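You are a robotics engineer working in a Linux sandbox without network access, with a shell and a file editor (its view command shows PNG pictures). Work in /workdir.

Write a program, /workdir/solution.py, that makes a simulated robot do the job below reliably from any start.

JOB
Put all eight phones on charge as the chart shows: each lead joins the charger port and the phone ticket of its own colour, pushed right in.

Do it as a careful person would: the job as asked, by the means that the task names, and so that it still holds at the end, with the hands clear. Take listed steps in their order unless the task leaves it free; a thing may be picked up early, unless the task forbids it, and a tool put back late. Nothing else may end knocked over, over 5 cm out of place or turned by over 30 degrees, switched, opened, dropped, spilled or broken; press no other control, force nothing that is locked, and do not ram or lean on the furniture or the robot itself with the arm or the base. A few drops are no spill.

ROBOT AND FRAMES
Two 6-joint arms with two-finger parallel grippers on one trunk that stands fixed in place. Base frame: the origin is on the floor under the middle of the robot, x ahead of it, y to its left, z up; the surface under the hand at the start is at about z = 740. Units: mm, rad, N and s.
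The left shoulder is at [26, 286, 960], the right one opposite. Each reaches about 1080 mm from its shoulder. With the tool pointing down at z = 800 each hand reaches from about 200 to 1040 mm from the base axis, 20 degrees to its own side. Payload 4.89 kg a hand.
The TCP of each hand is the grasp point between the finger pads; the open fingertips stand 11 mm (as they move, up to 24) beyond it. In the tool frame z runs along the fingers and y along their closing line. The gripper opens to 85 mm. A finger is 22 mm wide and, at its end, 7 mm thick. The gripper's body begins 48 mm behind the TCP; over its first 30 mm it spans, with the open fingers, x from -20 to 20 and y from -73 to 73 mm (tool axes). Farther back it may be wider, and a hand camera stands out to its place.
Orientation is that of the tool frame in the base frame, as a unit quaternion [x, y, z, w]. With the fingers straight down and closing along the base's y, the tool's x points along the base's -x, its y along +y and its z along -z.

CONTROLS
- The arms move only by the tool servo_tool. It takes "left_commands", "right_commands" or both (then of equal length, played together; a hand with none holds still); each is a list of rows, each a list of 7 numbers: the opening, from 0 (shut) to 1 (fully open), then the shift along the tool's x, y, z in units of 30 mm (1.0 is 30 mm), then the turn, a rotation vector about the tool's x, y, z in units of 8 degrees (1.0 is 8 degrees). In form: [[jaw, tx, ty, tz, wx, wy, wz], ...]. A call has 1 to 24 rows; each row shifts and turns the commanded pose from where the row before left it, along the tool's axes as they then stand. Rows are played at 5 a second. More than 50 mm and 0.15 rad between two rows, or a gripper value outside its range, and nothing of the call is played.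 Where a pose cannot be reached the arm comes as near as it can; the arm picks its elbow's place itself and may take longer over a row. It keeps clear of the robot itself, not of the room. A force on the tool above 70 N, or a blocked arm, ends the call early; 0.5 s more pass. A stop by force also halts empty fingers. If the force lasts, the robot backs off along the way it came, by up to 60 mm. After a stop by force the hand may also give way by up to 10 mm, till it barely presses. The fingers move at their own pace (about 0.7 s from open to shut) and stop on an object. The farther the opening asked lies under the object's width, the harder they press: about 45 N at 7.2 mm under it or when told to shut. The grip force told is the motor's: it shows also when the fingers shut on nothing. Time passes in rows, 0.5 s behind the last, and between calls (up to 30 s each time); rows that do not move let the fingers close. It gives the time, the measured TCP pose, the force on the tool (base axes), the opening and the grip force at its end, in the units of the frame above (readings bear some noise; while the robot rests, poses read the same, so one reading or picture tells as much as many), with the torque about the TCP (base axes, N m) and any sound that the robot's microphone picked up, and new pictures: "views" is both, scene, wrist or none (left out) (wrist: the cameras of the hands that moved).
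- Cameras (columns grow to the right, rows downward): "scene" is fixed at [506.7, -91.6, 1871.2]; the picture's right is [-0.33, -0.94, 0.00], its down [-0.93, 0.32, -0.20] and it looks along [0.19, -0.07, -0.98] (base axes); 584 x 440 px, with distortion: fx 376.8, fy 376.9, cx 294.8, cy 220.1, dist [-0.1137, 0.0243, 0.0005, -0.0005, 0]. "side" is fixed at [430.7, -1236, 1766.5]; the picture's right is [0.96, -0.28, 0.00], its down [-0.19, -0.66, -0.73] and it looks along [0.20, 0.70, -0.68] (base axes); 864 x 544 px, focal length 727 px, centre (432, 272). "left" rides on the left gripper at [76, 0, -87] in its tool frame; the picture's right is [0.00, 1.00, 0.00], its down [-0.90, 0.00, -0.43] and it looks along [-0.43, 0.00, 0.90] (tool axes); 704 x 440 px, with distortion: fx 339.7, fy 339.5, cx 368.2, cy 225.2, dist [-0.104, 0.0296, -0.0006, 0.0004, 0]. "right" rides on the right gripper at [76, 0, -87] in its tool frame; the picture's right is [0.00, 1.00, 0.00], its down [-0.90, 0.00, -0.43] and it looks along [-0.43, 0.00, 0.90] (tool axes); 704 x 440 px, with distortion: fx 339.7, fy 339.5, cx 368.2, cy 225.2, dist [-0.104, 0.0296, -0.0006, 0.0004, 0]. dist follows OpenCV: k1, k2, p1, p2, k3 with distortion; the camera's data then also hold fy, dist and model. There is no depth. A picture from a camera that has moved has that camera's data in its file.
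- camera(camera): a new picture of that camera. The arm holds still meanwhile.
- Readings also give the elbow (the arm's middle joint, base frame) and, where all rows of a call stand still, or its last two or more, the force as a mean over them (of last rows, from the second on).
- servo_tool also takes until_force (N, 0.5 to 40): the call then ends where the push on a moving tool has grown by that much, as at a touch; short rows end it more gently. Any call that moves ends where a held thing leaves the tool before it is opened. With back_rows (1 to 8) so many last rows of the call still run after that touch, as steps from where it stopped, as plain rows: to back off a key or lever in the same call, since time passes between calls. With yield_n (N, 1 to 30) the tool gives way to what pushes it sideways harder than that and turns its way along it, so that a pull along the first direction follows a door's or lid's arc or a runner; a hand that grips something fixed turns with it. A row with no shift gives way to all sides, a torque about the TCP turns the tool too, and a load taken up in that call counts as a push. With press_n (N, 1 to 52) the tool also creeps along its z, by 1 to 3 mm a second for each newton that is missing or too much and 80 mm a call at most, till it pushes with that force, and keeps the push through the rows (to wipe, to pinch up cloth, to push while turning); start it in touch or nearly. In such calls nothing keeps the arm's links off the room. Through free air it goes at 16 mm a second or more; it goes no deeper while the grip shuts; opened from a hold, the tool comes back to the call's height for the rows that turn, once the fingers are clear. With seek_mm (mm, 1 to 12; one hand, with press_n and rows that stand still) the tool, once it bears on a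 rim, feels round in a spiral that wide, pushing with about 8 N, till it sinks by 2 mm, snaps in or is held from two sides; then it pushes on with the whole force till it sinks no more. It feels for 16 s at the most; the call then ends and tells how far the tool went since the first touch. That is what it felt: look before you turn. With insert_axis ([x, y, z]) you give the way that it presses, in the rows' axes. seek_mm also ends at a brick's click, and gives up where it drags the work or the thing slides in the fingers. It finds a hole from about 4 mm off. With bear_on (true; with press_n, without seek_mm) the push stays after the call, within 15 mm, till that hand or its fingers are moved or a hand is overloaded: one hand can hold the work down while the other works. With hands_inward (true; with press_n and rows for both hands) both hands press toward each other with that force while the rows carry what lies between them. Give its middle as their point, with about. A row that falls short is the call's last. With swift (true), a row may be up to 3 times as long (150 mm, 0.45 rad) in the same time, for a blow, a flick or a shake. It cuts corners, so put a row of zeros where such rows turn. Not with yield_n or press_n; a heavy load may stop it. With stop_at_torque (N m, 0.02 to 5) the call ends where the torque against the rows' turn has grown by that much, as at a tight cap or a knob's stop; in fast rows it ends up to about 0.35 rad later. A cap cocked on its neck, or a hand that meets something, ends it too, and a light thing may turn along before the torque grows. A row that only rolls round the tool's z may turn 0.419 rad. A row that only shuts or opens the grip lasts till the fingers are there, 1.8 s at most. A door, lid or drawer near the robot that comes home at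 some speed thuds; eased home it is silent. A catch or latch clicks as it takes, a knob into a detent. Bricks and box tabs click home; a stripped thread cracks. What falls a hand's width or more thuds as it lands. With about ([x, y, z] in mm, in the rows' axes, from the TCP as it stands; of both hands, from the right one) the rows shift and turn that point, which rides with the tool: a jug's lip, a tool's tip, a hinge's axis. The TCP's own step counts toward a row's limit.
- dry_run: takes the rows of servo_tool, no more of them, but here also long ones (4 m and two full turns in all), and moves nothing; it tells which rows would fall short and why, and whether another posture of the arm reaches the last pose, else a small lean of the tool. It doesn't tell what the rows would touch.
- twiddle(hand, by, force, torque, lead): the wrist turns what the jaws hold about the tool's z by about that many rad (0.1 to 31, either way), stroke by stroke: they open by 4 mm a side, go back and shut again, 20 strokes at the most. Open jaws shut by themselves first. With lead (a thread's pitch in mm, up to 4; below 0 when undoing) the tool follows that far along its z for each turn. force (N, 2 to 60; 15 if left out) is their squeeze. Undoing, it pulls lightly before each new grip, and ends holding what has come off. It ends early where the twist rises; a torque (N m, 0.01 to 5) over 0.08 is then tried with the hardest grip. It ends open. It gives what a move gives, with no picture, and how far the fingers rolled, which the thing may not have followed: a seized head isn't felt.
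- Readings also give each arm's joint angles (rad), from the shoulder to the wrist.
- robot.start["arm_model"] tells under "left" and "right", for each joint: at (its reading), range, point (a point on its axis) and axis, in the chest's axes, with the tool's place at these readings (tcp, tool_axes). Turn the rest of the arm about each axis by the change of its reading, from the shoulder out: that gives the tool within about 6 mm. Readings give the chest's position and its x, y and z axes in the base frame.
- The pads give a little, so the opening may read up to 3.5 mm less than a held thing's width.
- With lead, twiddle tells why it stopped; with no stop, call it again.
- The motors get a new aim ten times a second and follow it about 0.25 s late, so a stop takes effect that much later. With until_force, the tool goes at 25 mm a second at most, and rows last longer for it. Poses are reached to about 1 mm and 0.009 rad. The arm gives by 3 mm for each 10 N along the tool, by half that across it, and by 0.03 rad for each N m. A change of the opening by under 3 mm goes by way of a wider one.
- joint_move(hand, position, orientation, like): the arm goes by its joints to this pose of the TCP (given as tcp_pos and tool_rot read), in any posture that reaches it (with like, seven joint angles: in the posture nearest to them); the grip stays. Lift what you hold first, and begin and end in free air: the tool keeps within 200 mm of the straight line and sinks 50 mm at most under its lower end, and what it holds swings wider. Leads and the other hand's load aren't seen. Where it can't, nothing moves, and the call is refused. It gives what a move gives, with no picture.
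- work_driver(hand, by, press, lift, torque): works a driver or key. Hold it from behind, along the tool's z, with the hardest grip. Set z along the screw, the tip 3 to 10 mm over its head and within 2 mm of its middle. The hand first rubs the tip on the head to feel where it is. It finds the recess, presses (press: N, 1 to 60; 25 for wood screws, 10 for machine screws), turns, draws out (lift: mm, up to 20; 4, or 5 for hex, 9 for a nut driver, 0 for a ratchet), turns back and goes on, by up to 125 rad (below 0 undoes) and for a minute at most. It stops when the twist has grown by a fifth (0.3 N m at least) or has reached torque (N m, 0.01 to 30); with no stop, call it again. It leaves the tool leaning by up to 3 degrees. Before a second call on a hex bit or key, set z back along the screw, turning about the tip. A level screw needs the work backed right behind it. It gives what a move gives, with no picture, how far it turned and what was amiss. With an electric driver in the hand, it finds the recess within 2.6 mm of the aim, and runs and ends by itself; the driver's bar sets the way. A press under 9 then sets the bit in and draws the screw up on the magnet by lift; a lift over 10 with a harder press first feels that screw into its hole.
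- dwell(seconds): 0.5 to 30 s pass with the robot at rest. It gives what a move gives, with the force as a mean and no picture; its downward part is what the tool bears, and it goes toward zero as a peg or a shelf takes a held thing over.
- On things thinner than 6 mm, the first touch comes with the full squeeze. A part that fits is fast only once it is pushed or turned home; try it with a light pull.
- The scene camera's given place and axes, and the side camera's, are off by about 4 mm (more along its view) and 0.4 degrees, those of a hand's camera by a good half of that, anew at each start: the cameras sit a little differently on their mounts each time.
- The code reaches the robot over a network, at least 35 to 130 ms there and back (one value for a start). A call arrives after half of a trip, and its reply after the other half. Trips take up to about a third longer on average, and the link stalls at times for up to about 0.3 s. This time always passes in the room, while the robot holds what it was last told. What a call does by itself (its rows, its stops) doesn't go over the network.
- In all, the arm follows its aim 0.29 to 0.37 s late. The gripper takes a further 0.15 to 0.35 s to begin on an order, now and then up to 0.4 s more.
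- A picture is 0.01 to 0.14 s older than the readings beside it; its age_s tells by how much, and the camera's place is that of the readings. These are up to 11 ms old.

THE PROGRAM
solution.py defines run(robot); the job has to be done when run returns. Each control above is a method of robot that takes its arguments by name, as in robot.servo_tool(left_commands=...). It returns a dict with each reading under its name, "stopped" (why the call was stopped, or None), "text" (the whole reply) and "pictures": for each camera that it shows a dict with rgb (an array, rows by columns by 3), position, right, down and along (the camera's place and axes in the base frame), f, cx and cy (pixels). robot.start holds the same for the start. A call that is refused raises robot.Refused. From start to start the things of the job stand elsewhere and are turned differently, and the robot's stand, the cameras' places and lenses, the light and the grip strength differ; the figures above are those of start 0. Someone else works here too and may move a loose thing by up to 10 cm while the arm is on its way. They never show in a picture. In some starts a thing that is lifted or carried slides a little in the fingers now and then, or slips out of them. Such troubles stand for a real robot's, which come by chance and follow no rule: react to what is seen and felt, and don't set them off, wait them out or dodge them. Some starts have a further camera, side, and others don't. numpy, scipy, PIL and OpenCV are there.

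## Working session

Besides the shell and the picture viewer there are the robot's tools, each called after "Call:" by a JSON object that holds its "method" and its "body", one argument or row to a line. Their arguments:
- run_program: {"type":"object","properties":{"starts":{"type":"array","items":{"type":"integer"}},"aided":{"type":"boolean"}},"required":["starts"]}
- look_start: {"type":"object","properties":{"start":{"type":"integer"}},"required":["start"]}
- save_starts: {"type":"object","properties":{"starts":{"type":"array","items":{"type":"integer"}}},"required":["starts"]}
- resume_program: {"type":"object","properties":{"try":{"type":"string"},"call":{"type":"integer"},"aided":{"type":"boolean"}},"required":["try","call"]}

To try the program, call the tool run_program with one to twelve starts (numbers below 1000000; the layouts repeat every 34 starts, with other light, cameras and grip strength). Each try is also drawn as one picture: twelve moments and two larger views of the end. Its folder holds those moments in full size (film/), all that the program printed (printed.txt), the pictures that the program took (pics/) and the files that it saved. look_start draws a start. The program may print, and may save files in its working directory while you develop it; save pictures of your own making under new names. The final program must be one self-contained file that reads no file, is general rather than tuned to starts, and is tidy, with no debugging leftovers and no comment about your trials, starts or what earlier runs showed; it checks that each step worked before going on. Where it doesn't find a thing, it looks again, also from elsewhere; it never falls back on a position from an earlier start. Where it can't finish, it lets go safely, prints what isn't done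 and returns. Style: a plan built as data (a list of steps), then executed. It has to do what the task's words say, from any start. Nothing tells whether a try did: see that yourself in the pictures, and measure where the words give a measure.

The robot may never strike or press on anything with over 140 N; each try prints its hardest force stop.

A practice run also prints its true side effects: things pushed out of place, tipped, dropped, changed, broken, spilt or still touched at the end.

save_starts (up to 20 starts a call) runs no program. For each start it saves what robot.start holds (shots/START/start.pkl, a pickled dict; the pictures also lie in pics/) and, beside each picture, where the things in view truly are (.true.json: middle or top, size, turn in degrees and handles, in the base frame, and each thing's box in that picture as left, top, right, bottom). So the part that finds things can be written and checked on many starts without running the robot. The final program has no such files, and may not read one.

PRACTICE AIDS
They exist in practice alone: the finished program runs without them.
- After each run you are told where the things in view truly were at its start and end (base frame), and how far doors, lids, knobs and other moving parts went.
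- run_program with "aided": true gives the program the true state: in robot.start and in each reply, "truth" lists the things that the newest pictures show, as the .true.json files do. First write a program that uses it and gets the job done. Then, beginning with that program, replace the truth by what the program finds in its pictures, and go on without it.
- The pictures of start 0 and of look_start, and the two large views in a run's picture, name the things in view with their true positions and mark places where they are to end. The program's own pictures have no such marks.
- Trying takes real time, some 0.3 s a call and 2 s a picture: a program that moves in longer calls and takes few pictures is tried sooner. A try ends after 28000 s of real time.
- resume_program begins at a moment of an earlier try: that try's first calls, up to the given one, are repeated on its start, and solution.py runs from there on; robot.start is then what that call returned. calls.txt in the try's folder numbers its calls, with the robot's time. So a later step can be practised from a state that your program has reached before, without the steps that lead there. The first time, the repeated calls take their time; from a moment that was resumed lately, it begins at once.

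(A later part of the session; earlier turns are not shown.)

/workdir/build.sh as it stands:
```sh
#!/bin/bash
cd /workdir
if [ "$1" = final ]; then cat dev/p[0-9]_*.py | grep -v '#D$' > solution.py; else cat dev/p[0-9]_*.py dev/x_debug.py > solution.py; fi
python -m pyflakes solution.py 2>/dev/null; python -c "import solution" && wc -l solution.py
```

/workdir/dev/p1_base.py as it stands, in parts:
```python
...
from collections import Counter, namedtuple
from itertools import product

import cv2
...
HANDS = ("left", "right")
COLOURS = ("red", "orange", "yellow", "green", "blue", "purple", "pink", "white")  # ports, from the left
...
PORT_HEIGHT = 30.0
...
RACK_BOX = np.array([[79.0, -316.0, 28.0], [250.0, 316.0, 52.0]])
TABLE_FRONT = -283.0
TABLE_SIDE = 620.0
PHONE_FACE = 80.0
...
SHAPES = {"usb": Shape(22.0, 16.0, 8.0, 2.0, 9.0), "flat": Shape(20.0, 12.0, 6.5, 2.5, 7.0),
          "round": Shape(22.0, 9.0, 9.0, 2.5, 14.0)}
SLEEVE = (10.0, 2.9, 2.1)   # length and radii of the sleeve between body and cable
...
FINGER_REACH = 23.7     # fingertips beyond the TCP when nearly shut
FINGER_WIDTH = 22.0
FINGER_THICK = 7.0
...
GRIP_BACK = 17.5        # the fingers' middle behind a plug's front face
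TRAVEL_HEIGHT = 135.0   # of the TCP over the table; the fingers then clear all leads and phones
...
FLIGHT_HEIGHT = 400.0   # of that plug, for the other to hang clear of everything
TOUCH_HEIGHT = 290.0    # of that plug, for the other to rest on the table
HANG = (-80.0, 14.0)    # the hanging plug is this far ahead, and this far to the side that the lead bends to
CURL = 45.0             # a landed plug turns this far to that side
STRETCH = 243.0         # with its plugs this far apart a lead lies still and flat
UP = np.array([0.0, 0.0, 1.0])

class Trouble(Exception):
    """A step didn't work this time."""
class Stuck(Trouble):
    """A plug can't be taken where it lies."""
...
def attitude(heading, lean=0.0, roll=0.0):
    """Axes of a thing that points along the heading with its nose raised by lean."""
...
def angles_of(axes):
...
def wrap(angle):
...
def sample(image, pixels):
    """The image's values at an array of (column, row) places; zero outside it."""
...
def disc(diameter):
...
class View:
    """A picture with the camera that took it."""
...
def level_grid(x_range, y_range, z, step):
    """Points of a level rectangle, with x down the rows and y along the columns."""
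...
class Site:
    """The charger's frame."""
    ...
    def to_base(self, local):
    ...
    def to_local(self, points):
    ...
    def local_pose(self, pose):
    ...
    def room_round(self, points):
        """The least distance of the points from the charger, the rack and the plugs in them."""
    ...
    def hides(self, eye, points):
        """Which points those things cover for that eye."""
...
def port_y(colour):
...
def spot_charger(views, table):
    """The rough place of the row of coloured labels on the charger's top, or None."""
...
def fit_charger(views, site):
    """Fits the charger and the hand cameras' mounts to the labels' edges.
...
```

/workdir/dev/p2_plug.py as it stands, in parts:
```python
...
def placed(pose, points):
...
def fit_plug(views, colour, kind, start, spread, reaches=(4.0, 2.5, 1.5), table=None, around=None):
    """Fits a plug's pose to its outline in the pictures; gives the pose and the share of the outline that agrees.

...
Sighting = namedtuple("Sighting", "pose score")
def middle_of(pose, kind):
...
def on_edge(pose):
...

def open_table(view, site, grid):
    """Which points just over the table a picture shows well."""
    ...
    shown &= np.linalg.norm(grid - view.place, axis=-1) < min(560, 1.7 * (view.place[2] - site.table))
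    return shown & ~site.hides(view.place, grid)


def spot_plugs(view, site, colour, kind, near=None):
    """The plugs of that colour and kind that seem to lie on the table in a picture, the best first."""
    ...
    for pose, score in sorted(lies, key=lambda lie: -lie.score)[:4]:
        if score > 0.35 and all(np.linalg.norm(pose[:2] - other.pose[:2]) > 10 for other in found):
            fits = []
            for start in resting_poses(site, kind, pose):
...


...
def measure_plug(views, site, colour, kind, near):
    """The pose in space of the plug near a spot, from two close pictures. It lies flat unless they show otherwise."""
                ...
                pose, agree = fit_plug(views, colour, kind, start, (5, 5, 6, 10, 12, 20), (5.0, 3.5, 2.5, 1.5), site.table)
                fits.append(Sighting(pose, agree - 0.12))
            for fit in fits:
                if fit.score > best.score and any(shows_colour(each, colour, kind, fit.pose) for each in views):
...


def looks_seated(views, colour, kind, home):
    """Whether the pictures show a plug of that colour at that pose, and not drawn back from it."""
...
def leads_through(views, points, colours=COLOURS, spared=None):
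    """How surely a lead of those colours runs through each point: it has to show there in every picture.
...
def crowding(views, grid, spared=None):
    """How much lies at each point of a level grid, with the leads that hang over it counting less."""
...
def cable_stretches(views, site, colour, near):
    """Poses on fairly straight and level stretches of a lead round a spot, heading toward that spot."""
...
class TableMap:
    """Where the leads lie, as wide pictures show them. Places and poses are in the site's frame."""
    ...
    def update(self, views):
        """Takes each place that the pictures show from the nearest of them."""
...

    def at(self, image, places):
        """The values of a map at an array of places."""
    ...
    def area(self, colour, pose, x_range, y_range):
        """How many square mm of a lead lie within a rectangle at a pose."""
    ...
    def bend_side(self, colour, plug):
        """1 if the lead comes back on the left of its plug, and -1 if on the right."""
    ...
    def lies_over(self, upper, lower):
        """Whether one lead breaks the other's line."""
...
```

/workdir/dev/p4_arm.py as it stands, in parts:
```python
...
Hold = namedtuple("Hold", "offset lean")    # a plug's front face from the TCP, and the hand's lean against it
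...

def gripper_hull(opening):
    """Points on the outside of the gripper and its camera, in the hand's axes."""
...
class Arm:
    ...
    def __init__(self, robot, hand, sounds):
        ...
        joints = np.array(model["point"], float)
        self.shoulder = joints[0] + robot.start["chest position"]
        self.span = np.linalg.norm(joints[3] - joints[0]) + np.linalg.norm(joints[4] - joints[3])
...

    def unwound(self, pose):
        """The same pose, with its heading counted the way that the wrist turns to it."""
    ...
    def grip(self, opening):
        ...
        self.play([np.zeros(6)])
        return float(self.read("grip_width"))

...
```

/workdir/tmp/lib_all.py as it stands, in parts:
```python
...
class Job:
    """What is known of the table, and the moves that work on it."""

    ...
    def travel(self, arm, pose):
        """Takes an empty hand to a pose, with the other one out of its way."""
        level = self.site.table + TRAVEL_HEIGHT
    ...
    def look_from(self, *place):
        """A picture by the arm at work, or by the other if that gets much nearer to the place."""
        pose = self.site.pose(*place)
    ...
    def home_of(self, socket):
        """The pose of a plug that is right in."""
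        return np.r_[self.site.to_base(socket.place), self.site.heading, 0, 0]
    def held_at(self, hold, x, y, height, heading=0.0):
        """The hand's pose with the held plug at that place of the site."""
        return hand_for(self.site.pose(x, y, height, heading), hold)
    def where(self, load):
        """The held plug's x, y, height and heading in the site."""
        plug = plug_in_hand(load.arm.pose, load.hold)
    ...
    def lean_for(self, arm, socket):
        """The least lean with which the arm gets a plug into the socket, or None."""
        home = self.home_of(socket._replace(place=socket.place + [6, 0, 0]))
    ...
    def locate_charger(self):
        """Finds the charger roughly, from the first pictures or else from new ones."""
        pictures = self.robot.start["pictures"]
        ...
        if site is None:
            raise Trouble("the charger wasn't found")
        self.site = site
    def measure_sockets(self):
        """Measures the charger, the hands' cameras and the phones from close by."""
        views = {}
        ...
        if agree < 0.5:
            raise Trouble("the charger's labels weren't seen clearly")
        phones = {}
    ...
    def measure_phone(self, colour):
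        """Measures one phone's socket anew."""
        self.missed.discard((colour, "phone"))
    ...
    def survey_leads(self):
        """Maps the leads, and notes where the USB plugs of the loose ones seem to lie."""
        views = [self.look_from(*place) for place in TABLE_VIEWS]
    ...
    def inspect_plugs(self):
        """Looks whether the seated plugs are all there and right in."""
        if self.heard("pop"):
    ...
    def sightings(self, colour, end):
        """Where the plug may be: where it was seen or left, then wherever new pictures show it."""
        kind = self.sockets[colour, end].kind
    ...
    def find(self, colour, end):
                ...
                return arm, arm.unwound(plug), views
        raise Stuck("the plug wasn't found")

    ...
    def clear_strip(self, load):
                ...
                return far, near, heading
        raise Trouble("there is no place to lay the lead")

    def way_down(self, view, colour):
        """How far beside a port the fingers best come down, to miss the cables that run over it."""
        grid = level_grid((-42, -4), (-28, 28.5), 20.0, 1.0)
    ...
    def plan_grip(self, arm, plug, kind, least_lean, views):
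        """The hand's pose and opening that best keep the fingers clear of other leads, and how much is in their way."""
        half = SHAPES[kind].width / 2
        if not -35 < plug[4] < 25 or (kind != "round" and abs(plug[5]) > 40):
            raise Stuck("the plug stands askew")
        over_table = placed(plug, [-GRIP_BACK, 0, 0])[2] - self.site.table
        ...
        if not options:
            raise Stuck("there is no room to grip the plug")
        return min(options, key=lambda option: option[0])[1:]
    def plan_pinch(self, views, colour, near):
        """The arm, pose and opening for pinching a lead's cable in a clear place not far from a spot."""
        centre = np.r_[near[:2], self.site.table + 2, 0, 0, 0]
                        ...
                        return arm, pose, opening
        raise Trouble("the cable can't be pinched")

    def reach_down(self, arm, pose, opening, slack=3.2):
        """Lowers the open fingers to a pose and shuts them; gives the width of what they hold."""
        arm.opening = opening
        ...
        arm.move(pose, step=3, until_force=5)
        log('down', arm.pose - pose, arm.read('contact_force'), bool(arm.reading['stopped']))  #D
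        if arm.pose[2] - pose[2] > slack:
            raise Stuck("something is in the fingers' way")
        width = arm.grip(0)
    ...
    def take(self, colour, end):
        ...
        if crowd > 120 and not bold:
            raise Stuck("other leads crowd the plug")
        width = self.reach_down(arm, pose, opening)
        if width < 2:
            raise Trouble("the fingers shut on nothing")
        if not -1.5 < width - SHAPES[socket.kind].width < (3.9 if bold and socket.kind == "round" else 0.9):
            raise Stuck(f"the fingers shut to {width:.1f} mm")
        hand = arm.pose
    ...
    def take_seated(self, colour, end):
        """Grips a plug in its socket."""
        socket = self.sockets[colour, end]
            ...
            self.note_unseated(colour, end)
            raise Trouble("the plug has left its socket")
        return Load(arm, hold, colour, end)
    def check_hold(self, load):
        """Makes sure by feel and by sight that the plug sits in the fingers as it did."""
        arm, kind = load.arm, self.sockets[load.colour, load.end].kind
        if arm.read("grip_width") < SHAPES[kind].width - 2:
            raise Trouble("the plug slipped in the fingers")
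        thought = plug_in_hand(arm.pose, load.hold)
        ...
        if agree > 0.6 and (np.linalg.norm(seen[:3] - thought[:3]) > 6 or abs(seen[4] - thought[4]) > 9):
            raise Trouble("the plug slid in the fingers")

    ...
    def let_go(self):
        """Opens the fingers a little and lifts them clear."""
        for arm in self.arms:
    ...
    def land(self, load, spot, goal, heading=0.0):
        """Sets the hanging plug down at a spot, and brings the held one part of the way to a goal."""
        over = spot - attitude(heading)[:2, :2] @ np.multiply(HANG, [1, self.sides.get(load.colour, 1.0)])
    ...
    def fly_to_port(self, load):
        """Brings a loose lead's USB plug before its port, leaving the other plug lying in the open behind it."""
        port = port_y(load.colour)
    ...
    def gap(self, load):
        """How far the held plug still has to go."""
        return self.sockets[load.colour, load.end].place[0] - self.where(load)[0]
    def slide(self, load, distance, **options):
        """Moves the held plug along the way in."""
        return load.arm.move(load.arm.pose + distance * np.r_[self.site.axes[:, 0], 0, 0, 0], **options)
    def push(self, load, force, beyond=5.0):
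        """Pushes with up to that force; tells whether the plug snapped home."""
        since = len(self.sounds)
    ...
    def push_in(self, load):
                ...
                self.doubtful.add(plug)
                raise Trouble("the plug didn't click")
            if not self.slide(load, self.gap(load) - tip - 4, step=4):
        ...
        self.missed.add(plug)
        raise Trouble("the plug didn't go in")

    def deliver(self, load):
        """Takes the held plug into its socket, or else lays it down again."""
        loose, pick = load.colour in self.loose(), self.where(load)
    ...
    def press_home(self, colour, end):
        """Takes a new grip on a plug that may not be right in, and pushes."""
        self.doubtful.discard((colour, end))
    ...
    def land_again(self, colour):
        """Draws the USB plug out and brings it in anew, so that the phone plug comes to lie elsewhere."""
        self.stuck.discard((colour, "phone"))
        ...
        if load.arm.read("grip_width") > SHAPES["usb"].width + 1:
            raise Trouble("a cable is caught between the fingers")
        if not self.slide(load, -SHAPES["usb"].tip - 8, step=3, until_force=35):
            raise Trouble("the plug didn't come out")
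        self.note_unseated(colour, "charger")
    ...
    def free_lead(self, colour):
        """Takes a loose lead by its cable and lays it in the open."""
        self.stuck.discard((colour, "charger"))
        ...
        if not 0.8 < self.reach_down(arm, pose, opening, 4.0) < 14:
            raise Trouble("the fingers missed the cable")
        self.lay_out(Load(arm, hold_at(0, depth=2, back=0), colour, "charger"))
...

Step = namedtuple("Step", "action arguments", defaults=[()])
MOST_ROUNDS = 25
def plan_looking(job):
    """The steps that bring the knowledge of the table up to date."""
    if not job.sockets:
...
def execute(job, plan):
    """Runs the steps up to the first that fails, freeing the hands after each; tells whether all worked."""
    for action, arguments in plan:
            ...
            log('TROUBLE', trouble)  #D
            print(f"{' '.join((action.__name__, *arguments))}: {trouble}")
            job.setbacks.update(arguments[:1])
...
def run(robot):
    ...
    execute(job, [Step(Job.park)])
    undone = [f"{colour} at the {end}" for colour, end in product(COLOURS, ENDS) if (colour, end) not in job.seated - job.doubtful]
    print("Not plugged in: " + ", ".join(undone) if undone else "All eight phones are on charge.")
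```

```bash
cd /workdir; python - <<'E'
def sub(p,pairs):
    s=open(p).read()
    for a,b in pairs:
        assert s.count(a)==1,(p,s.count(a),a[:70])
        s=s.replace(a,b)
    open(p,'w').write(s)
sub('dev/p1_base.py',[
("from itertools import product\n","from functools import cache\nfrom itertools import product\n"),
("TABLE_SIDE = 620.0","TABLE_SIDE = 640.0"),
("STRETCH = 243.0         # with its plugs this far apart a lead lies still and flat\n",
 "STRETCH = 243.0         # with its plugs this far apart a lead lies still and flat\n"
 "LAID = np.array([[40, 0], [0, 0], [-30, 0], [-70, -30], [-120, -70], [-170, -50], [-215, -15], [-STRETCH, 0]])  # its course then\n"
 "LOOP_ROOM = (160.0, 85.0)   # a finished lead's loop needs this much before the charger and beside its sockets\n"),
])
sub('dev/p2_plug.py',[
('''    return shown & ~site.hides(view.place, grid)
''','''    shown &= (local[..., 0] < PHONE_FACE - 10) | (np.abs(local[..., 1]) > RACK_BOX[1, 1] + 15)
    return shown & ~site.hides(view.place, grid)
'''),
('''        if score > 0.35 and all(np.linalg.norm(pose[:2] - other.pose[:2]) > 10 for other in found):
''','''        new = all(np.linalg.norm(pose[:2] - other.pose[:2]) > 10 for other in found)
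        if score > 0.35 and new and open_table(view, site, middle_of(pose, kind)):
'''),
('''                fits.append(Sighting(pose, agree - 0.12))
''','''                fits.append(Sighting(pose * [1, 1, 1, 1, 1, kind != "round"], agree - 0.12))
'''),
('''    def at(self, image, places):''','''    def course(self, colour):
        """The places that a lead runs through, without stray specks of its colour."""
        lead = self.leads[colour] > 0.4
        labels = cv2.connectedComponents(cv2.dilate(lead.astype(np.uint8), disc(9)))[1]
        areas = np.bincount(labels.ravel(), lead.ravel())
        return self.grid[lead & (areas > max(0.3 * areas.max(), 30))[labels]]

    def at(self, image, places):'''),
])
sub('dev/p4_arm.py',[
('''def gripper_hull(''','''def rolled(pose, plug, angle):
    """A pose, turned by that angle round a plug's axis."""
    turn = Rotation.from_rotvec(angle * attitude(*plug[3:5])[:, 0], degrees=True).as_matrix()
    heading, lean, roll = angles_of(turn @ attitude(*pose[3:]))
    return np.r_[plug[:3] + turn @ (pose[:3] - plug[:3]), pose[3] + wrap(heading - pose[3]), lean, roll]


def backed(pose, distance):
    """A hand's pose, drawn back along its fingers."""
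    return np.r_[placed(pose, distance * UP), pose[3:]]


def gripper_hull('''),
('''    def unwound(self, pose):''','''    def attains(self, pose):
        return np.allclose(self.nearest(pose), pose)

    def unwound(self, pose):'''),
])
E
cat > dev/p5_job.py <<'E'


# ---------------------------------------------------------------- the job

# Hand poses (x, y, height, heading, lean) for pictures, in the site's frame.
CHARGER_VIEWS = {"left": ((-70, 230, 150, -50, 10), (30, 230, 135, -10, 30), (-60, 130, 135, 20, 25)),
                 "right": ((-60, 60, 135, -40, 10), (30, 110, 135, 0, 30), (30, -30, 135, 0, 30),
                           (30, -200, 135, 0, 30), (-60, -120, 135, 45, 10))}
TABLE_VIEWS = ((-40, -380, 280), (-170, -400, 310), (-170, -130, 310), (-170, 130, 310), (-170, 400, 310), (-40, 380, 280))
FAR_VIEWS = ((-190, 600, 280), (-190, -600, 280), (20, 120, 280), (20, -120, 280))
PLUG_VIEWS = tuple((45, y, 175) for y in (235, 140, 45, -50, -145, -240))
SEARCH = ((0, 0), (0, 0), (0, 1.7), (0, -1.7), (1.7, 0), (-1.7, 0), (0, 3.4), (0, -3.4))   # sideways and up, at a socket
FRONT_GRIP = -6.0       # the fingers' middle behind the front face of a plug that is to be handed over
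ENDS = ("charger", "phone")
OTHER_END = dict(zip(ENDS, ENDS[::-1]))

Load = namedtuple("Load", "arm hold colour end lay")    # a lead in a hand; lay is the pose that the plug had


class Job:
    """What is known of the table, and the moves that work on it."""

    def __init__(self, robot):
        self.robot = robot
        self.sounds = []
        self.arms = [Arm(robot, hand, self.sounds) for hand in HANDS]   # the one at work comes first
        self.site = self.map = None
        self.sockets = {}       # this and the next eight go by plug, which is (colour, end)
        self.expected = {}      # where it was last seen or left
        self.sighted = {}       # as the last survey showed it, and not yet looked for
        self.seated = set()
        self.silent = set()     # seated, but it didn't click
        self.doubtful = set()   # seated, but it doesn't look right in
        self.pressed = set()    # seated, and pushed once more
        self.stuck = set()      # can't be taken where it lies
        self.missed = set()     # didn't find its socket
        self.sides = {}         # this and the rest go by colour; the side that the lead bends to
        self.landings = {colour: [] for colour in COLOURS}
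        self.moves = Counter()
        self.setbacks = Counter()

    def loc(self, pose):  #D
        return None if pose is None else np.r_[self.site.to_local(pose[:3]) + [0, 0, 30], pose[3:]]  #D

    def unfinished(self):
        return [colour for colour in COLOURS if any((colour, end) not in self.seated for end in ENDS)]

    def loose(self):
        return [colour for colour in COLOURS if all((colour, end) not in self.seated for end in ENDS)]

    def heard(self, word, since=0):
        return any(word in sound for sound in self.sounds[since:])

    def note_seated(self, colour, end):
        socket = self.sockets[colour, end]
        shape = SHAPES[socket.kind]
        half = np.array([0, shape.width / 2, shape.thick / 2])
        self.site.boxes[colour, end] = socket.place + np.array([[-shape.length - SLEEVE[0], 0, 0] - half, half])
        self.expected[colour, end] = self.site.to_base(socket.place)
        self.seated.add((colour, end))

    def note_unseated(self, colour, end):
        del self.site.boxes[colour, end]
        for plugs in (self.seated, self.silent, self.doubtful, self.pressed):
            plugs.discard((colour, end))

    # ------------------------------------------------------------ getting about

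    def partner(self, arm):
        return next(other for other in self.arms if other is not arm)

    def rest(self, arm):
        if np.linalg.norm(arm.pose[:3] - arm.rest[:3]) > 20:
            arm.travel(arm.rest, self.site.table + TRAVEL_HEIGHT)
        self.arms.sort(key=lambda each: each is arm)

    def travel(self, arm, pose):
        """Takes an empty hand to a pose, with the other one out of its way."""
        self.rest(self.partner(arm))
        arm.travel(pose, self.site.table + TRAVEL_HEIGHT)

    def look_from(self, *place):
        """A picture by the arm at work, or by the other if that gets much nearer to the place."""
        pose = self.site.pose(*place)

        def shortfall(arm):
            return np.linalg.norm(arm.nearest(pose)[:2] - pose[:2]) + (0 if arm is self.arms[0] else 35)

        arm = min(self.arms, key=shortfall)
        self.travel(arm, pose)
        return arm.look()

    def home_of(self, socket):
        """The pose of a plug that is right in."""
        return np.r_[self.site.to_base(socket.place), self.site.heading, 0, 0]

    def held_at(self, hold, x, y, height, heading=0.0):
        """The hand's pose with the held plug at that place of the site."""
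        return hand_for(self.site.pose(x, y, height, heading), hold)

    def where(self, load):
        """The held plug's x, y, height and heading in the site."""
        plug = plug_in_hand(load.arm.pose, load.hold)
        return np.r_[self.site.to_local(plug[:3]) + PORT_HEIGHT * UP, plug[3] - self.site.heading]

    def carry(self, load, *places, step=35.0, **options):
        load.arm.go(*[self.held_at(load.hold, *place) for place in places], step=step, **options)

    def lean_for(self, arm, socket):
        """The least lean with which the arm gets a plug into the socket, or None."""
        home = self.home_of(socket._replace(place=socket.place + [6, 0, 0]))
        return next((lean for lean in (0, 6, 12, 18) if arm.reaches(raised(hand_for(home, hold_at(lean)), 15))), None)

    def awkwardness(self, arm, plug, socket):
        """How badly an arm is placed to get a plug to a socket; under 20 is no trouble."""
        lean = self.lean_for(self.partner(arm) if on_edge(plug) else arm, socket)
        hold = hold_at(0, back=FRONT_GRIP) if on_edge(plug) else hold_at(lean or 0)
        pose = raised(arm.unwound(hand_for(plug, hold)), 40)
        short = np.abs(arm.nearest(pose) - pose)
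        return 100 * short[:2].sum() + 2 * short[3] + (60 if lean is None else lean)

    def arm_to_take(self, plug, socket):
        return min(self.arms, key=lambda arm: self.awkwardness(arm, plug, socket))

    # ------------------------------------------------------------ looking

    def locate_charger(self):
        """Finds the charger roughly, from the first pictures or else from new ones."""
        pictures = self.robot.start["pictures"]
        table = self.robot.start["chest position"][2] - 220
        site = spot_charger([View(pictures[name]) for name in ("left", "right", "scene")], table) if self.site is None else None
        self.site = Site(self.arms[0].shoulder[0] + 680, 0, table + PORT_HEIGHT, 0)
        site = site or spot_charger([self.look_from(40, y, 330) for y in (300, 0, -300)], table)
        if site is None:
            raise Trouble("the charger wasn't found")
        self.site = site

    def measure_sockets(self):
        """Measures the charger, the hands' cameras and the phones from close by."""
        views = {}
        for arm in sorted(self.arms, key=lambda each: each.hand):
            views[arm.hand] = []
            for place in CHARGER_VIEWS[arm.hand]:
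                self.travel(arm, self.site.pose(*place))
                views[arm.hand].append(arm.look())
        site, mounts, agree = fit_charger(views, self.site)
        log('site', site.origin, site.heading, agree, mounts)  #D
        if agree < 0.5:
            raise Trouble("the charger's labels weren't seen clearly")
        phones = {}
        for colour in COLOURS:
            phones[colour] = find_phone(views["left"] + views["right"], site, colour, phones.values())
        for arm in self.arms:
            arm.mount = mounts[arm.hand]
        for colour in COLOURS:
            self.sockets[colour, "charger"] = Socket(np.array([0.0, port_y(colour), 0.0]), "usb")
            self.sockets[colour, "phone"] = phones[colour]
        self.site, self.map = site, TableMap(site)

    def measure_phone(self, colour):
        """Measures one phone's socket anew."""
        self.missed.discard((colour, "phone"))
        socket = self.sockets[colour, "phone"]
        views = [self.look_from(30, socket.place[1] + aside, 135, 0, 30) for aside in (45, -45)]
        socket, contrast = fit_socket(views, self.site, socket, (8, 8, 1))
        log('refit', self.sockets[colour, "phone"].place, socket.place, contrast)  #D
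        if contrast > 0.8:
            self.sockets[colour, "phone"] = socket

    def survey_leads(self):
        """Maps the leads, and notes where the USB plugs of the loose ones seem to lie."""
        views = [self.look_from(*place) for place in TABLE_VIEWS[::1 if self.arms[0].hand == "right" else -1]]
        self.map.update(views)
        for colour in self.loose():
            course = self.map.course(colour)
            middle = self.site.to_base(course.mean(0) if len(course) else np.zeros(3))
            found = []
            for view in sorted(views, key=lambda view: np.linalg.norm(view.place - middle)):
                if all(sighting.score < 0.8 for sighting in found):
                    found += spot_plugs(view, self.site, colour, "usb")
            if found:
                sighting = self.sighted[colour, "charger"] = max(found, key=lambda each: each.score)
                self.sides.setdefault(colour, self.map.bend_side(colour, self.site.local_pose(sighting.pose)))
        log('survey', {c: np.r_[self.loc(s.pose)[[0, 1, 3]], s.score, self.sides[c]] for (c, _), s in self.sighted.items()})  #D

    def inspect_plugs(self):
        """Looks whether the seated plugs are all there and right in."""
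        if self.heard("pop"):
            self.pressed.clear()
        self.sounds.clear()
        views = [self.look_from(*place) for place in PLUG_VIEWS]
        for colour, end in self.seated - self.pressed:
            socket = self.sockets[colour, end]
            if not looks_seated(views, colour, socket.kind, self.home_of(socket)):
                self.doubtful.add((colour, end))

    def sightings(self, colour, end):
        """Where the plug may be: where it was seen or left, then wherever new pictures show it."""
        kind = self.sockets[colour, end].kind
        if (colour, end) in self.sighted:
            sighting = self.sighted.pop((colour, end))
            self.expected[colour, end] = sighting.pose[:3]
            yield sighting
        x, y, _ = self.site.to_local(self.expected.get((colour, end), self.site.to_base([-165, port_y(colour), 0])))
        places = sorted(TABLE_VIEWS + FAR_VIEWS, key=lambda place: np.hypot(place[0] - x, place[1] - y))
        places = places if colour in self.loose() else [(-40, y, 260)] + places[:2]
        for index, place in enumerate([(min(x, 0) + 15, y, 230)] + places):
            found = spot_plugs(self.look_from(*place), self.site, colour, kind)
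            yield from [sighting for sighting in found[:2] if sighting.score > (0.45 if index < 2 else 0.55)]

    def find(self, colour, end):
        """Brings a hand over the plug; gives the plug's pose and the close pictures of it."""
        socket = self.sockets[colour, end]
        tried = []
        for rough in self.sightings(colour, end):
            near = middle_of(rough.pose, socket.kind)
            if sum(np.linalg.norm(near - other) < 12 for other in tried) > (rough.score > 0.7):
                continue
            tried.append(near)
            arm = self.arm_to_take(rough.pose, socket)
            arm.opening = SHAPES[socket.kind].width + 10
            above = arm.unwound(np.r_[near[:2], self.site.table + TRAVEL_HEIGHT, rough.pose[3], 0, 0])
            views = []
            for ahead, aside in ((0, 40), (12, -30)):
                self.travel(arm, np.r_[placed(above, [ahead, aside, 0]), above[3:]])
                views.append(arm.look())
            plug, agree = measure_plug(views, self.site, colour, socket.kind, near)
            log('sight', arm.hand, self.loc(rough.pose), rough.score, '->', self.loc(plug), agree)  #D
            if agree > 0.3:
                self.expected[colour, end] = plug[:3]
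            if agree > 0.5:
                return plug, views
        raise Stuck("the plug wasn't found")

    # ------------------------------------------------------------ choosing
    # A lead that is lifted from under a finished one tears that out. So no lead is plugged in while
    # another lies where its loop will be; if there is no other way, one of them is set aside first.

    def in_loop(self, colour, places):
        """Which of the places lie where that lead's loop will be."""
        low, high = sorted(self.sockets[colour, end].place[1] for end in ENDS)
        return (places[..., 0] > -LOOP_ROOM[0]) & (np.abs(places[..., 1] - (low + high) / 2) < (high - low) / 2 + LOOP_ROOM[1])

    def blockers(self, colour):
        """The loose leads that lie where that lead's loop will be."""
        return {other for other in self.loose() if other != colour and self.moves[other] < 3
                and self.in_loop(colour, self.map.course(other)).sum() > 8}

    def landing_spots(self, colour):
        """Places (x, y) for the phone plug to land while the USB plug goes to its port.

        With them come their own costs, and what each other lead adds to these.
        """
        side, socket = self.sides.get(colour, 1.0), self.sockets[colour, "phone"]
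        spots, costs = [], []
        for angle, reach in product(range(-50, 51, 5), STRETCH + np.array([-15, 0, 15])):
            way = attitude(180 - angle)[:2, 0]
            spot = [0, port_y(colour)] + reach * way
            if spot[0] > TABLE_FRONT + 38:
                plug = self.site.pose(*spot, 4, 180 - angle - (CURL - 15) * side)
                cost = self.awkwardness(self.arm_to_take(plug, socket), plug, socket)
                cost += sum(80 * np.exp(-np.sum((spot - earlier) ** 2) / 50 ** 2) for earlier in self.landings[colour])
                costs.append(cost + 0.4 * abs(angle - 25 * side) + 0.3 * abs(reach - STRETCH))
                spots.append([spot, spot - 45 * way])
        spots = np.array(spots)
        added = {other: self.map.at(self.map.clutter([other]), spots) @ [150, 50] for other in self.loose() if other != colour}
        return spots[:, 0], np.array(costs), added

    def lifting_cost(self, colour, other):
        """How much speaks against lifting a lead while another still lies there."""
        cost = 130 * self.map.lies_over(other, colour) + 15 * self.setbacks[colour]
        if (colour, "charger") in self.sighted:
            plug = self.site.local_pose(self.sighted[colour, "charger"].pose)
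            cost += min(150, self.map.area(other, plug, (-32, -4), (-22, 22)))
        return cost

    def plugging_cost(self, colour, other):
        """How much a lead's loop will be in the way at another's port."""
        port, phone = port_y(colour), self.sockets[colour, "phone"].place[1]
        low, high = sorted((port, phone))
        return 20 * (low - 15 < port_y(other) < high + 15) + 15 * (abs(port_y(other) - phone) < 15)

    def order(self, colours):
        """The loose leads in the order in which they get least in each other's way, each with whether it is set aside."""
        pairs = [(colour, other) for colour in colours for other in colours if other != colour]
        lifting = {pair: self.lifting_cost(*pair) for pair in pairs}
        blockers = {colour: self.blockers(colour) for colour in colours}
        landing = {colour: self.landing_spots(colour)[1:] for colour in colours}

        @cache
        def best(left):
            options = []
            for colour in sorted(left):
                others, (costs, added) = left - {colour}, landing[colour]
                aside = bool(blockers[colour] & others)
                cost, order = best(others)
                cost += sum(lifting[colour, other] for other in others)
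                if aside:
                    cost += 110 + 200 * self.moves[colour]
                else:
                    cost += sum(self.plugging_cost(colour, other) for other in others)
                    cost += 0.6 * (sum((added[other] for other in others), costs).min() - costs.min())
                options.append((cost, ((colour, aside),) + order))
            return min(options, default=(0, ()))

        log('order', best(frozenset(colours)), {c[:3]: [] for c in ()}, {c + '<' + ','.join(sorted(o[:3] for o in b)) for c, b in blockers.items() if b}, [(a[:3], b[:3], int(v)) for (a, b), v in lifting.items() if v > 60])  #D
        return best(frozenset(colours))[1]

    def first_usable(self, load, options):
        """The first of the options (cost, x, y, heading) where the held plug can be laid and then taken to its socket."""
        socket, best = self.sockets[load.colour, load.end], (np.inf, None)
        for cost, *place in sorted(options):
            plug = self.site.pose(*place[:2], 4, place[2]) + [0, 0, 0, 0, 0, load.lay[5]]
            if cost < best[0] and load.arm.attains(self.held_at(load.hold, *place[:2], 40, place[2])):
                awkward = self.awkwardness(self.arm_to_take(plug, socket), plug, socket)
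                best = min(best, (cost + (awkward if awkward < 20 else 1000 + awkward), place), key=lambda option: option[0])
        if best[1] is None:
            raise Trouble("there is no place to lay the lead")
        log('place', np.array(best[1]), float(best[0]))  #D
        return best[1]

    def clear_strip(self, load):
        """The place (x, y, heading) for the held end of a loose lead that is to lie in the open."""
        clutter = self.map.clutter([other for other in COLOURS if other != load.colour])
        side, options = self.sides.get(load.colour, 1.0), []
        for heading in range(-165, 166, 15):
            axes = attitude(heading)[:2, :2]
            nears = level_grid((-235, 60), (-590, 591), 0.0, 20.0)[..., :2].reshape(-1, 2)
            courses = nears[:, None] + LAID * [1, side] @ axes.T
            x, y = courses[..., 0], np.abs(courses[..., 1])
            room = np.minimum(x - TABLE_FRONT, TABLE_SIDE - y) - [10, 35, 30, 15, 5, 15, 45, 60]
            loops = np.any([self.in_loop(colour, courses + [12, 0]) for colour in COLOURS], 0)
            costs = self.map.at(clutter, courses) @ [40, 150, 100, 50, 50, 50, 60, 100] + 8 * (y < 330).sum(1)
            costs += 0.05 * abs(heading - self.where(load)[3]) + 0.02 * y[:, 1]
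            for index in np.flatnonzero((room > 0).all(1) & (x < 80).all(1) & ~loops.any(1)):
                over = courses[index, -1] - axes @ np.multiply(HANG, [1, side])
                if load.arm.reaches(self.held_at(load.hold, *over, TOUCH_HEIGHT + 50, heading)):
                    options.append((costs[index], *nears[index], heading))
        return self.first_usable(load, options)

    def clear_spot(self, load):
        """The place (x, y, heading) for the held end of a lead that is fast at its other end."""
        clutter = self.map.clutter([other for other in COLOURS if other != load.colour])
        anchor = self.sockets[load.colour, OTHER_END[load.end]].place[:2] - [57, 0]
        *lay, _, heading, _, _ = self.site.local_pose(load.lay)
        options = []
        for x, y, turn in product(np.arange(TABLE_FRONT + 43, -120, 20), anchor[1] + np.arange(-260, 261, 20), (0, 30, -30, 60, -60)):
            course = [x, y] - np.outer([0, 25, 57], attitude(heading + turn)[:2, 0])
            if 110 < np.linalg.norm(course[2] - anchor) < 230:
                cost = self.map.at(clutter, course) @ [100, 100, 30] + 0.2 * np.linalg.norm(course[0] - lay) + 0.3 * abs(turn)
                options.append((cost, x, y, heading + turn))
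        return self.first_usable(load, options)

    def way_down(self, view, colour):
        """How far beside a port the fingers best come down, to miss the cables that run over it."""
        grid = level_grid((-42, -4), (-28, 28.5), 20.0, 1.0)
        cables = leads_through([view], self.site.to_base(grid + [0, port_y(colour), 0]),
                               [other for other in COLOURS if other != colour])
        return min((0, 9, -9, 17, -17), key=lambda aside: cables[np.abs(grid[..., 1] - aside) < 17].sum() + abs(aside))

    # ------------------------------------------------------------ taking and leaving

    def plan_grip(self, arm, plug, kind, views, least_lean, backs):
        """The hand's pose and opening that best keep the fingers clear of other leads, and how much is in their way."""
        half = upright_sides(kind, plug) / 2
        if not -35 < plug[4] < 25 or abs(wrap(4 * plug[5])) > 150:
            raise Stuck("the plug stands askew")
        over_table = placed(plug, [-max(backs[0], 3), 0, 0])[2] - self.site.table
        grid = level_grid((-34, 20), (-26, 26.5), over_table - 2, 1.0)
        x, y = grid[..., 0], grid[..., 1]
        things = crowding(views, placed(np.r_[plug[:2], self.site.table, plug[3], 0, 0], grid), (kind, plug))
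        lean = float(np.clip(-plug[4], least_lean, 18))
        options = []
        for back, left, right, roll in product(backs, (5.0, 3.5, 2.5), (5.0, 3.5, 2.5), (0, 6, -6, 10, -10)):
            tilts = np.abs(np.sin(np.radians([plug[4] + lean, roll])))
            depth = min(6.0, over_table - 0.8 - tilts @ [FINGER_WIDTH / 2, half + max(left, right) + FINGER_THICK])
            wished = rolled(hand_for(plug, hold_at(lean, depth, back)), plug, roll)
            pose = np.r_[placed(wished, [0, (left - right) / 2, 0]), arm.nearest(wished)[3:]]
            skew = FINGER_WIDTH / 2 * abs(np.sin(np.radians(pose[3] - wished[3])))
            opening = 2 * (half + skew) + left + right
            if arm.reaches(pose) and self.site.room_round(placed(pose, gripper_hull(opening))) > 2:
                outer = half + skew + FINGER_THICK + 1
                swept = (np.abs(x + back) <= FINGER_WIDTH / 2 + 1) & (np.abs(y) > half)
                crowd = things[swept & (y <= outer + left) & (y >= -outer - right)].sum()
                options.append((crowd + back - 2 * (left + right) + 5 * abs(roll), pose, opening, crowd))
        if not options:
            raise Stuck("there is no room to grip the plug")
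        return min(options, key=lambda option: option[0])[1:]

    def plan_pinch(self, views, colour, near):
        """The arm, pose and opening for pinching a lead's cable in a clear place not far from a spot."""
        centre = np.r_[near[:2], self.site.table + 2, 0, 0, 0]
        things = crowding(views, placed(centre, level_grid((-200, 200), (-200, 200), 0.0, 1.5)))
        options = []
        for stretch, skew in product(cable_stretches(views, self.site, colour, near), (0, 20, -20, 40, -40)):
            distance = np.linalg.norm(stretch[:2] - near[:2])
            opening = 14 + FINGER_WIDTH * np.tan(np.radians(abs(skew)))
            pose = stretch + [0, 0, 0, skew, 0, 0]
            pose[2] = max(stretch[2] - 6, self.site.table + 0.6) + FINGER_REACH
            swept = level_grid((-12, 12.1), (-opening / 2 - 8, opening / 2 + 8.1), 0.0, 1.5)
            beside = np.abs(swept @ attitude(-skew)[:, 1]) > 4.5
            crowd = 2.25 * sample(things, (placed(pose, swept) - centre[:3] + 200)[..., 1::-1] / 1.5)[beside].sum()
            cost = 2 * crowd + abs(distance - 50) + abs(skew) + 2 * (stretch[2] - self.site.table)
            options.append((cost, pose, opening, crowd))
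        for cost, pose, opening, crowd in sorted(options, key=lambda option: option[0]):
            if self.site.room_round(placed(pose, gripper_hull(opening))) > 3:
                for arm in self.arms:
                    pose = arm.unwound(pose)
                    if arm.attains(raised(pose, 30)):
                        log('pinch', arm.hand, self.loc(pose), opening, 'cost', cost, crowd, len(options))  #D
                        return arm, pose, opening
        raise Trouble("the cable can't be pinched")

    def reach_down(self, arm, pose, opening, slack=3.2):
        """Lowers the open fingers to a pose and shuts them; gives the width of what they hold."""
        arm.opening = opening
        self.travel(arm, raised(pose, 14))
        arm.move(pose, step=3, until_force=5)
        log('down', arm.pose - pose, arm.read('contact_force'), bool(arm.reading['stopped']))  #D
        if arm.pose[2] - pose[2] > slack:
            raise Stuck("something is in the fingers' way")
        width = arm.grip(0)
        log('width', width, arm.read('contact_force'))  #D
        return width

    def take(self, arm, colour, end, plug, views, least_lean=0, backs=(GRIP_BACK, GRIP_BACK + 2)):
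        """Grips a plug where it lies."""
        kind, bold, plug = self.sockets[colour, end].kind, self.setbacks[colour] >= 3, arm.unwound(plug)
        pose, opening, crowd = self.plan_grip(arm, plug, kind, views, least_lean, backs)
        log('grip', arm.hand, self.loc(pose), opening, crowd)  #D
        if crowd > 120 and not bold:
            raise Stuck("other leads crowd the plug")
        width = self.reach_down(arm, pose, opening)
        if width < 2:
            raise Trouble("the fingers shut on nothing")
        if not -1.5 < width - upright_sides(kind, plug) < (3.9 if bold and kind == "round" else 1.1):
            raise Stuck(f"the fingers shut to {width:.1f} mm")
        hand = arm.pose
        hold = Hold((plug[:3] - hand[:3]) @ attitude(*hand[3:]) * [1, 0, 1], hand[4] - plug[4])
        return Load(arm, hold, colour, end, np.r_[plug[:5], 90 * on_edge(plug)])

    def take_seated(self, colour, end):
        """Grips a plug in its socket."""
        socket = self.sockets[colour, end]
        home = self.home_of(socket)
        arm = self.arm_to_take(home, socket)
        hold = hold_at(self.lean_for(arm, socket), back=GRIP_BACK + 2)
        if self.reach_down(arm, hand_for(home, hold), SHAPES[socket.kind].width + 8) < 6:
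            self.note_unseated(colour, end)
            raise Trouble("the plug has left its socket")
        return Load(arm, hold, colour, end, home)

    def meeting_poses(self, load, hold):
        """Poses for the giving and the taking hand, square to each other round the plug's axis."""
        giver, taker = load.arm, self.partner(load.arm)
        if load.colour in self.loose():
            places = [(-150, y, FLIGHT_HEIGHT) for y in sorted(range(-300, 301, 50), key=abs)]
        else:
            anchor = self.sockets[load.colour, OTHER_END[load.end]].place[1]
            places = [(-110, anchor + giver.side * aside, 170) for aside in (40, 80, 120, 160, 0, -40, -80)]
        for place in places:
            plug = self.site.pose(*place)
            giving = rolled(hand_for(plug, load.hold), plug, -45 * giver.side)
            taking = rolled(hand_for(plug, hold), plug, 45 * giver.side)
            if giver.stretch(giving)[0] > 25 and taker.stretch(taking)[0] > 25:
                return giving, taking
        raise Trouble("the hands can't meet")

    def hand_over(self, load):
        """Passes a plug that stood on its edge to the other hand, which takes it by its narrow sides."""
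        giver, taker, socket = load.arm, self.partner(load.arm), self.sockets[load.colour, load.end]
        width, hold = SHAPES[socket.kind].width, hold_at(self.lean_for(taker, socket), 4.0, GRIP_BACK + 2.5)
        giving, taking = self.meeting_poses(load, hold)
        giver.go(giving, step=35)
        giver.go(giving, rest=2)
        giver.look()  #D
        if giver.read("grip_width") < SHAPES[socket.kind].thick - 2:
            raise Trouble("the plug slipped from the fingers")
        taker.opening = width + 14
        taker.go(backed(taking, 110), backed(taking, 22))
        taker.look()  #D
        arrived = taker.move(taking, step=4, until_force=6)
        log('meet', taker.pose - taking, arrived)  #D
        if not (arrived and abs(taker.grip(0) - width) < 1.5):
            log('width', taker.read('grip_width'))  #D
            self.withdraw(taker)
            raise Trouble("the other hand missed the plug")
        log('width', taker.read('grip_width'), taker.read('contact_force'))  #D
        self.withdraw(giver)
        return load._replace(arm=taker, hold=hold, lay=taker.unwound(load.lay))

    def withdraw(self, arm):
        """Takes a hand off the plug that the other one holds."""
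        arm.grip(float(arm.read("grip_width")) + 10)
        arm.go(backed(arm.pose, 30), backed(arm.pose, 110), step=25)
        self.rest(arm)

    def check_hold(self, load):
        """Makes sure by feel and by sight that the plug sits in the fingers as it did."""
        arm, kind = load.arm, self.sockets[load.colour, load.end].kind
        if arm.read("grip_width") < SHAPES[kind].width - 2:
            raise Trouble("the plug slipped in the fingers")
        thought = plug_in_hand(arm.pose, load.hold)
        seen, agree = fit_plug([arm.look()], load.colour, kind, thought, (3, 1, 2, 1, 6, 1), (6.0, 4.0, 2.5, 1.5))
        log('hold', load.hold.offset, load.hold.lean, 'seen', (seen[:3] - thought[:3]) @ attitude(*thought[3:]), seen[3:] - thought[3:], agree)  #D
        if agree > 0.6 and (np.linalg.norm(seen[:3] - thought[:3]) > 6 or abs(seen[4] - thought[4]) > 9):
            raise Trouble("the plug slid in the fingers")

    def set_down(self, load, x, y, heading):
        """Lowers the held end till it rests, and lets it go."""
        height = 4 + 3 * on_edge(load.lay)
        self.carry(load, (x, y, height + 30, heading), (x, y, height + 12, heading))
        load.arm.move(self.held_at(load.hold, x, y, height + 0.5, heading), step=4, until_force=5)
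        self.expected[load.colour, load.end] = plug_in_hand(load.arm.pose, load.hold)[:3]
        self.let_go()

    def let_go(self):
        """Opens the fingers a little and lifts them clear."""
        for arm in self.arms:
            if arm.opening == 0:
                arm.grip(float(arm.read("grip_width")) + 8)
            if self.site and arm.pose[2] < self.site.table + TRAVEL_HEIGHT - 20:
                arm.move(raised(arm.pose, self.site.table + TRAVEL_HEIGHT - arm.pose[2]), step=30)

    # ------------------------------------------------------------ carrying
    # A loose lead is lifted till it hangs free and is laid down stretched, so it neither twists nor sweeps others along.

    def lift(self, load):
        x, y, height, heading = self.where(load)
        loose = load.colour in self.loose()
        if height < (FLIGHT_HEIGHT if loose else 110) - 20:
            self.carry(load, (x, y, FLIGHT_HEIGHT if loose else 110, heading), step=45 if loose else 35, rest=0)
        if loose:
            self.map.leads[load.colour][:] = 0
            self.stuck -= set(product(self.loose(), ENDS))

    def land(self, load, spot, goal, heading=0.0):
        """Sets the hanging plug down at a spot, and brings the held one part of the way to a goal."""
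        over = spot - attitude(heading)[:2, :2] @ np.multiply(HANG, [1, self.sides.get(load.colour, 1.0)])
        self.carry(load, (*over, FLIGHT_HEIGHT, heading), step=45, rest=5)
        self.carry(load, (*over, TOUCH_HEIGHT, heading), (*(0.3 * over + 0.7 * goal), 205, heading))
        self.expected[load.colour, OTHER_END[load.end]] = self.site.to_base([*spot, 4 - PORT_HEIGHT])

    def crest(self, load, heading):
        """The top of the way between a socket and the table, for a plug that lies with that heading and is fast at its other end."""
        return -110, self.sockets[load.colour, OTHER_END[load.end]].place[1] + np.clip(heading, -70, 70), 180, 0.3 * heading

    def lay_down(self, load):
        """Lays the held lead in a clear place."""
        self.lift(load)
        if load.colour in self.loose():
            x, y, heading = self.clear_strip(load)
            self.land(load, [x, y] - STRETCH * attitude(heading)[:2, 0], np.array([x, y]), heading)
        else:
            x, y, heading = self.clear_spot(load)
            way = [self.crest(load, heading)] if self.where(load)[0] > -60 else []
            self.carry(load, *way, (x, y, 110, heading), rest=0)
        self.set_down(load, x, y, heading)

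    def fly_to_port(self, load):
        """Brings a loose lead's USB plug before its port, leaving the other plug lying in the open behind it."""
        port = port_y(load.colour)
        self.carry(load, (-125, port, FLIGHT_HEIGHT), step=45)
        view = load.arm.look()
        self.map.update([view])
        if self.blockers(load.colour) and self.setbacks[load.colour] < 2:
            raise Trouble(f"the {min(self.blockers(load.colour))} lead lies where its loop will be")
        spots, costs, added = self.landing_spots(load.colour)
        spot = spots[sum(added.values(), costs).argmin()]
        self.landings[load.colour].append(spot)
        beside = port + self.way_down(view, load.colour)
        log('landing', spot, sum(added.values(), costs).min(), 'side', self.sides.get(load.colour), 'aside', beside - port)  #D
        self.land(load, spot, np.array([-26, port]))
        self.check_hold(load)
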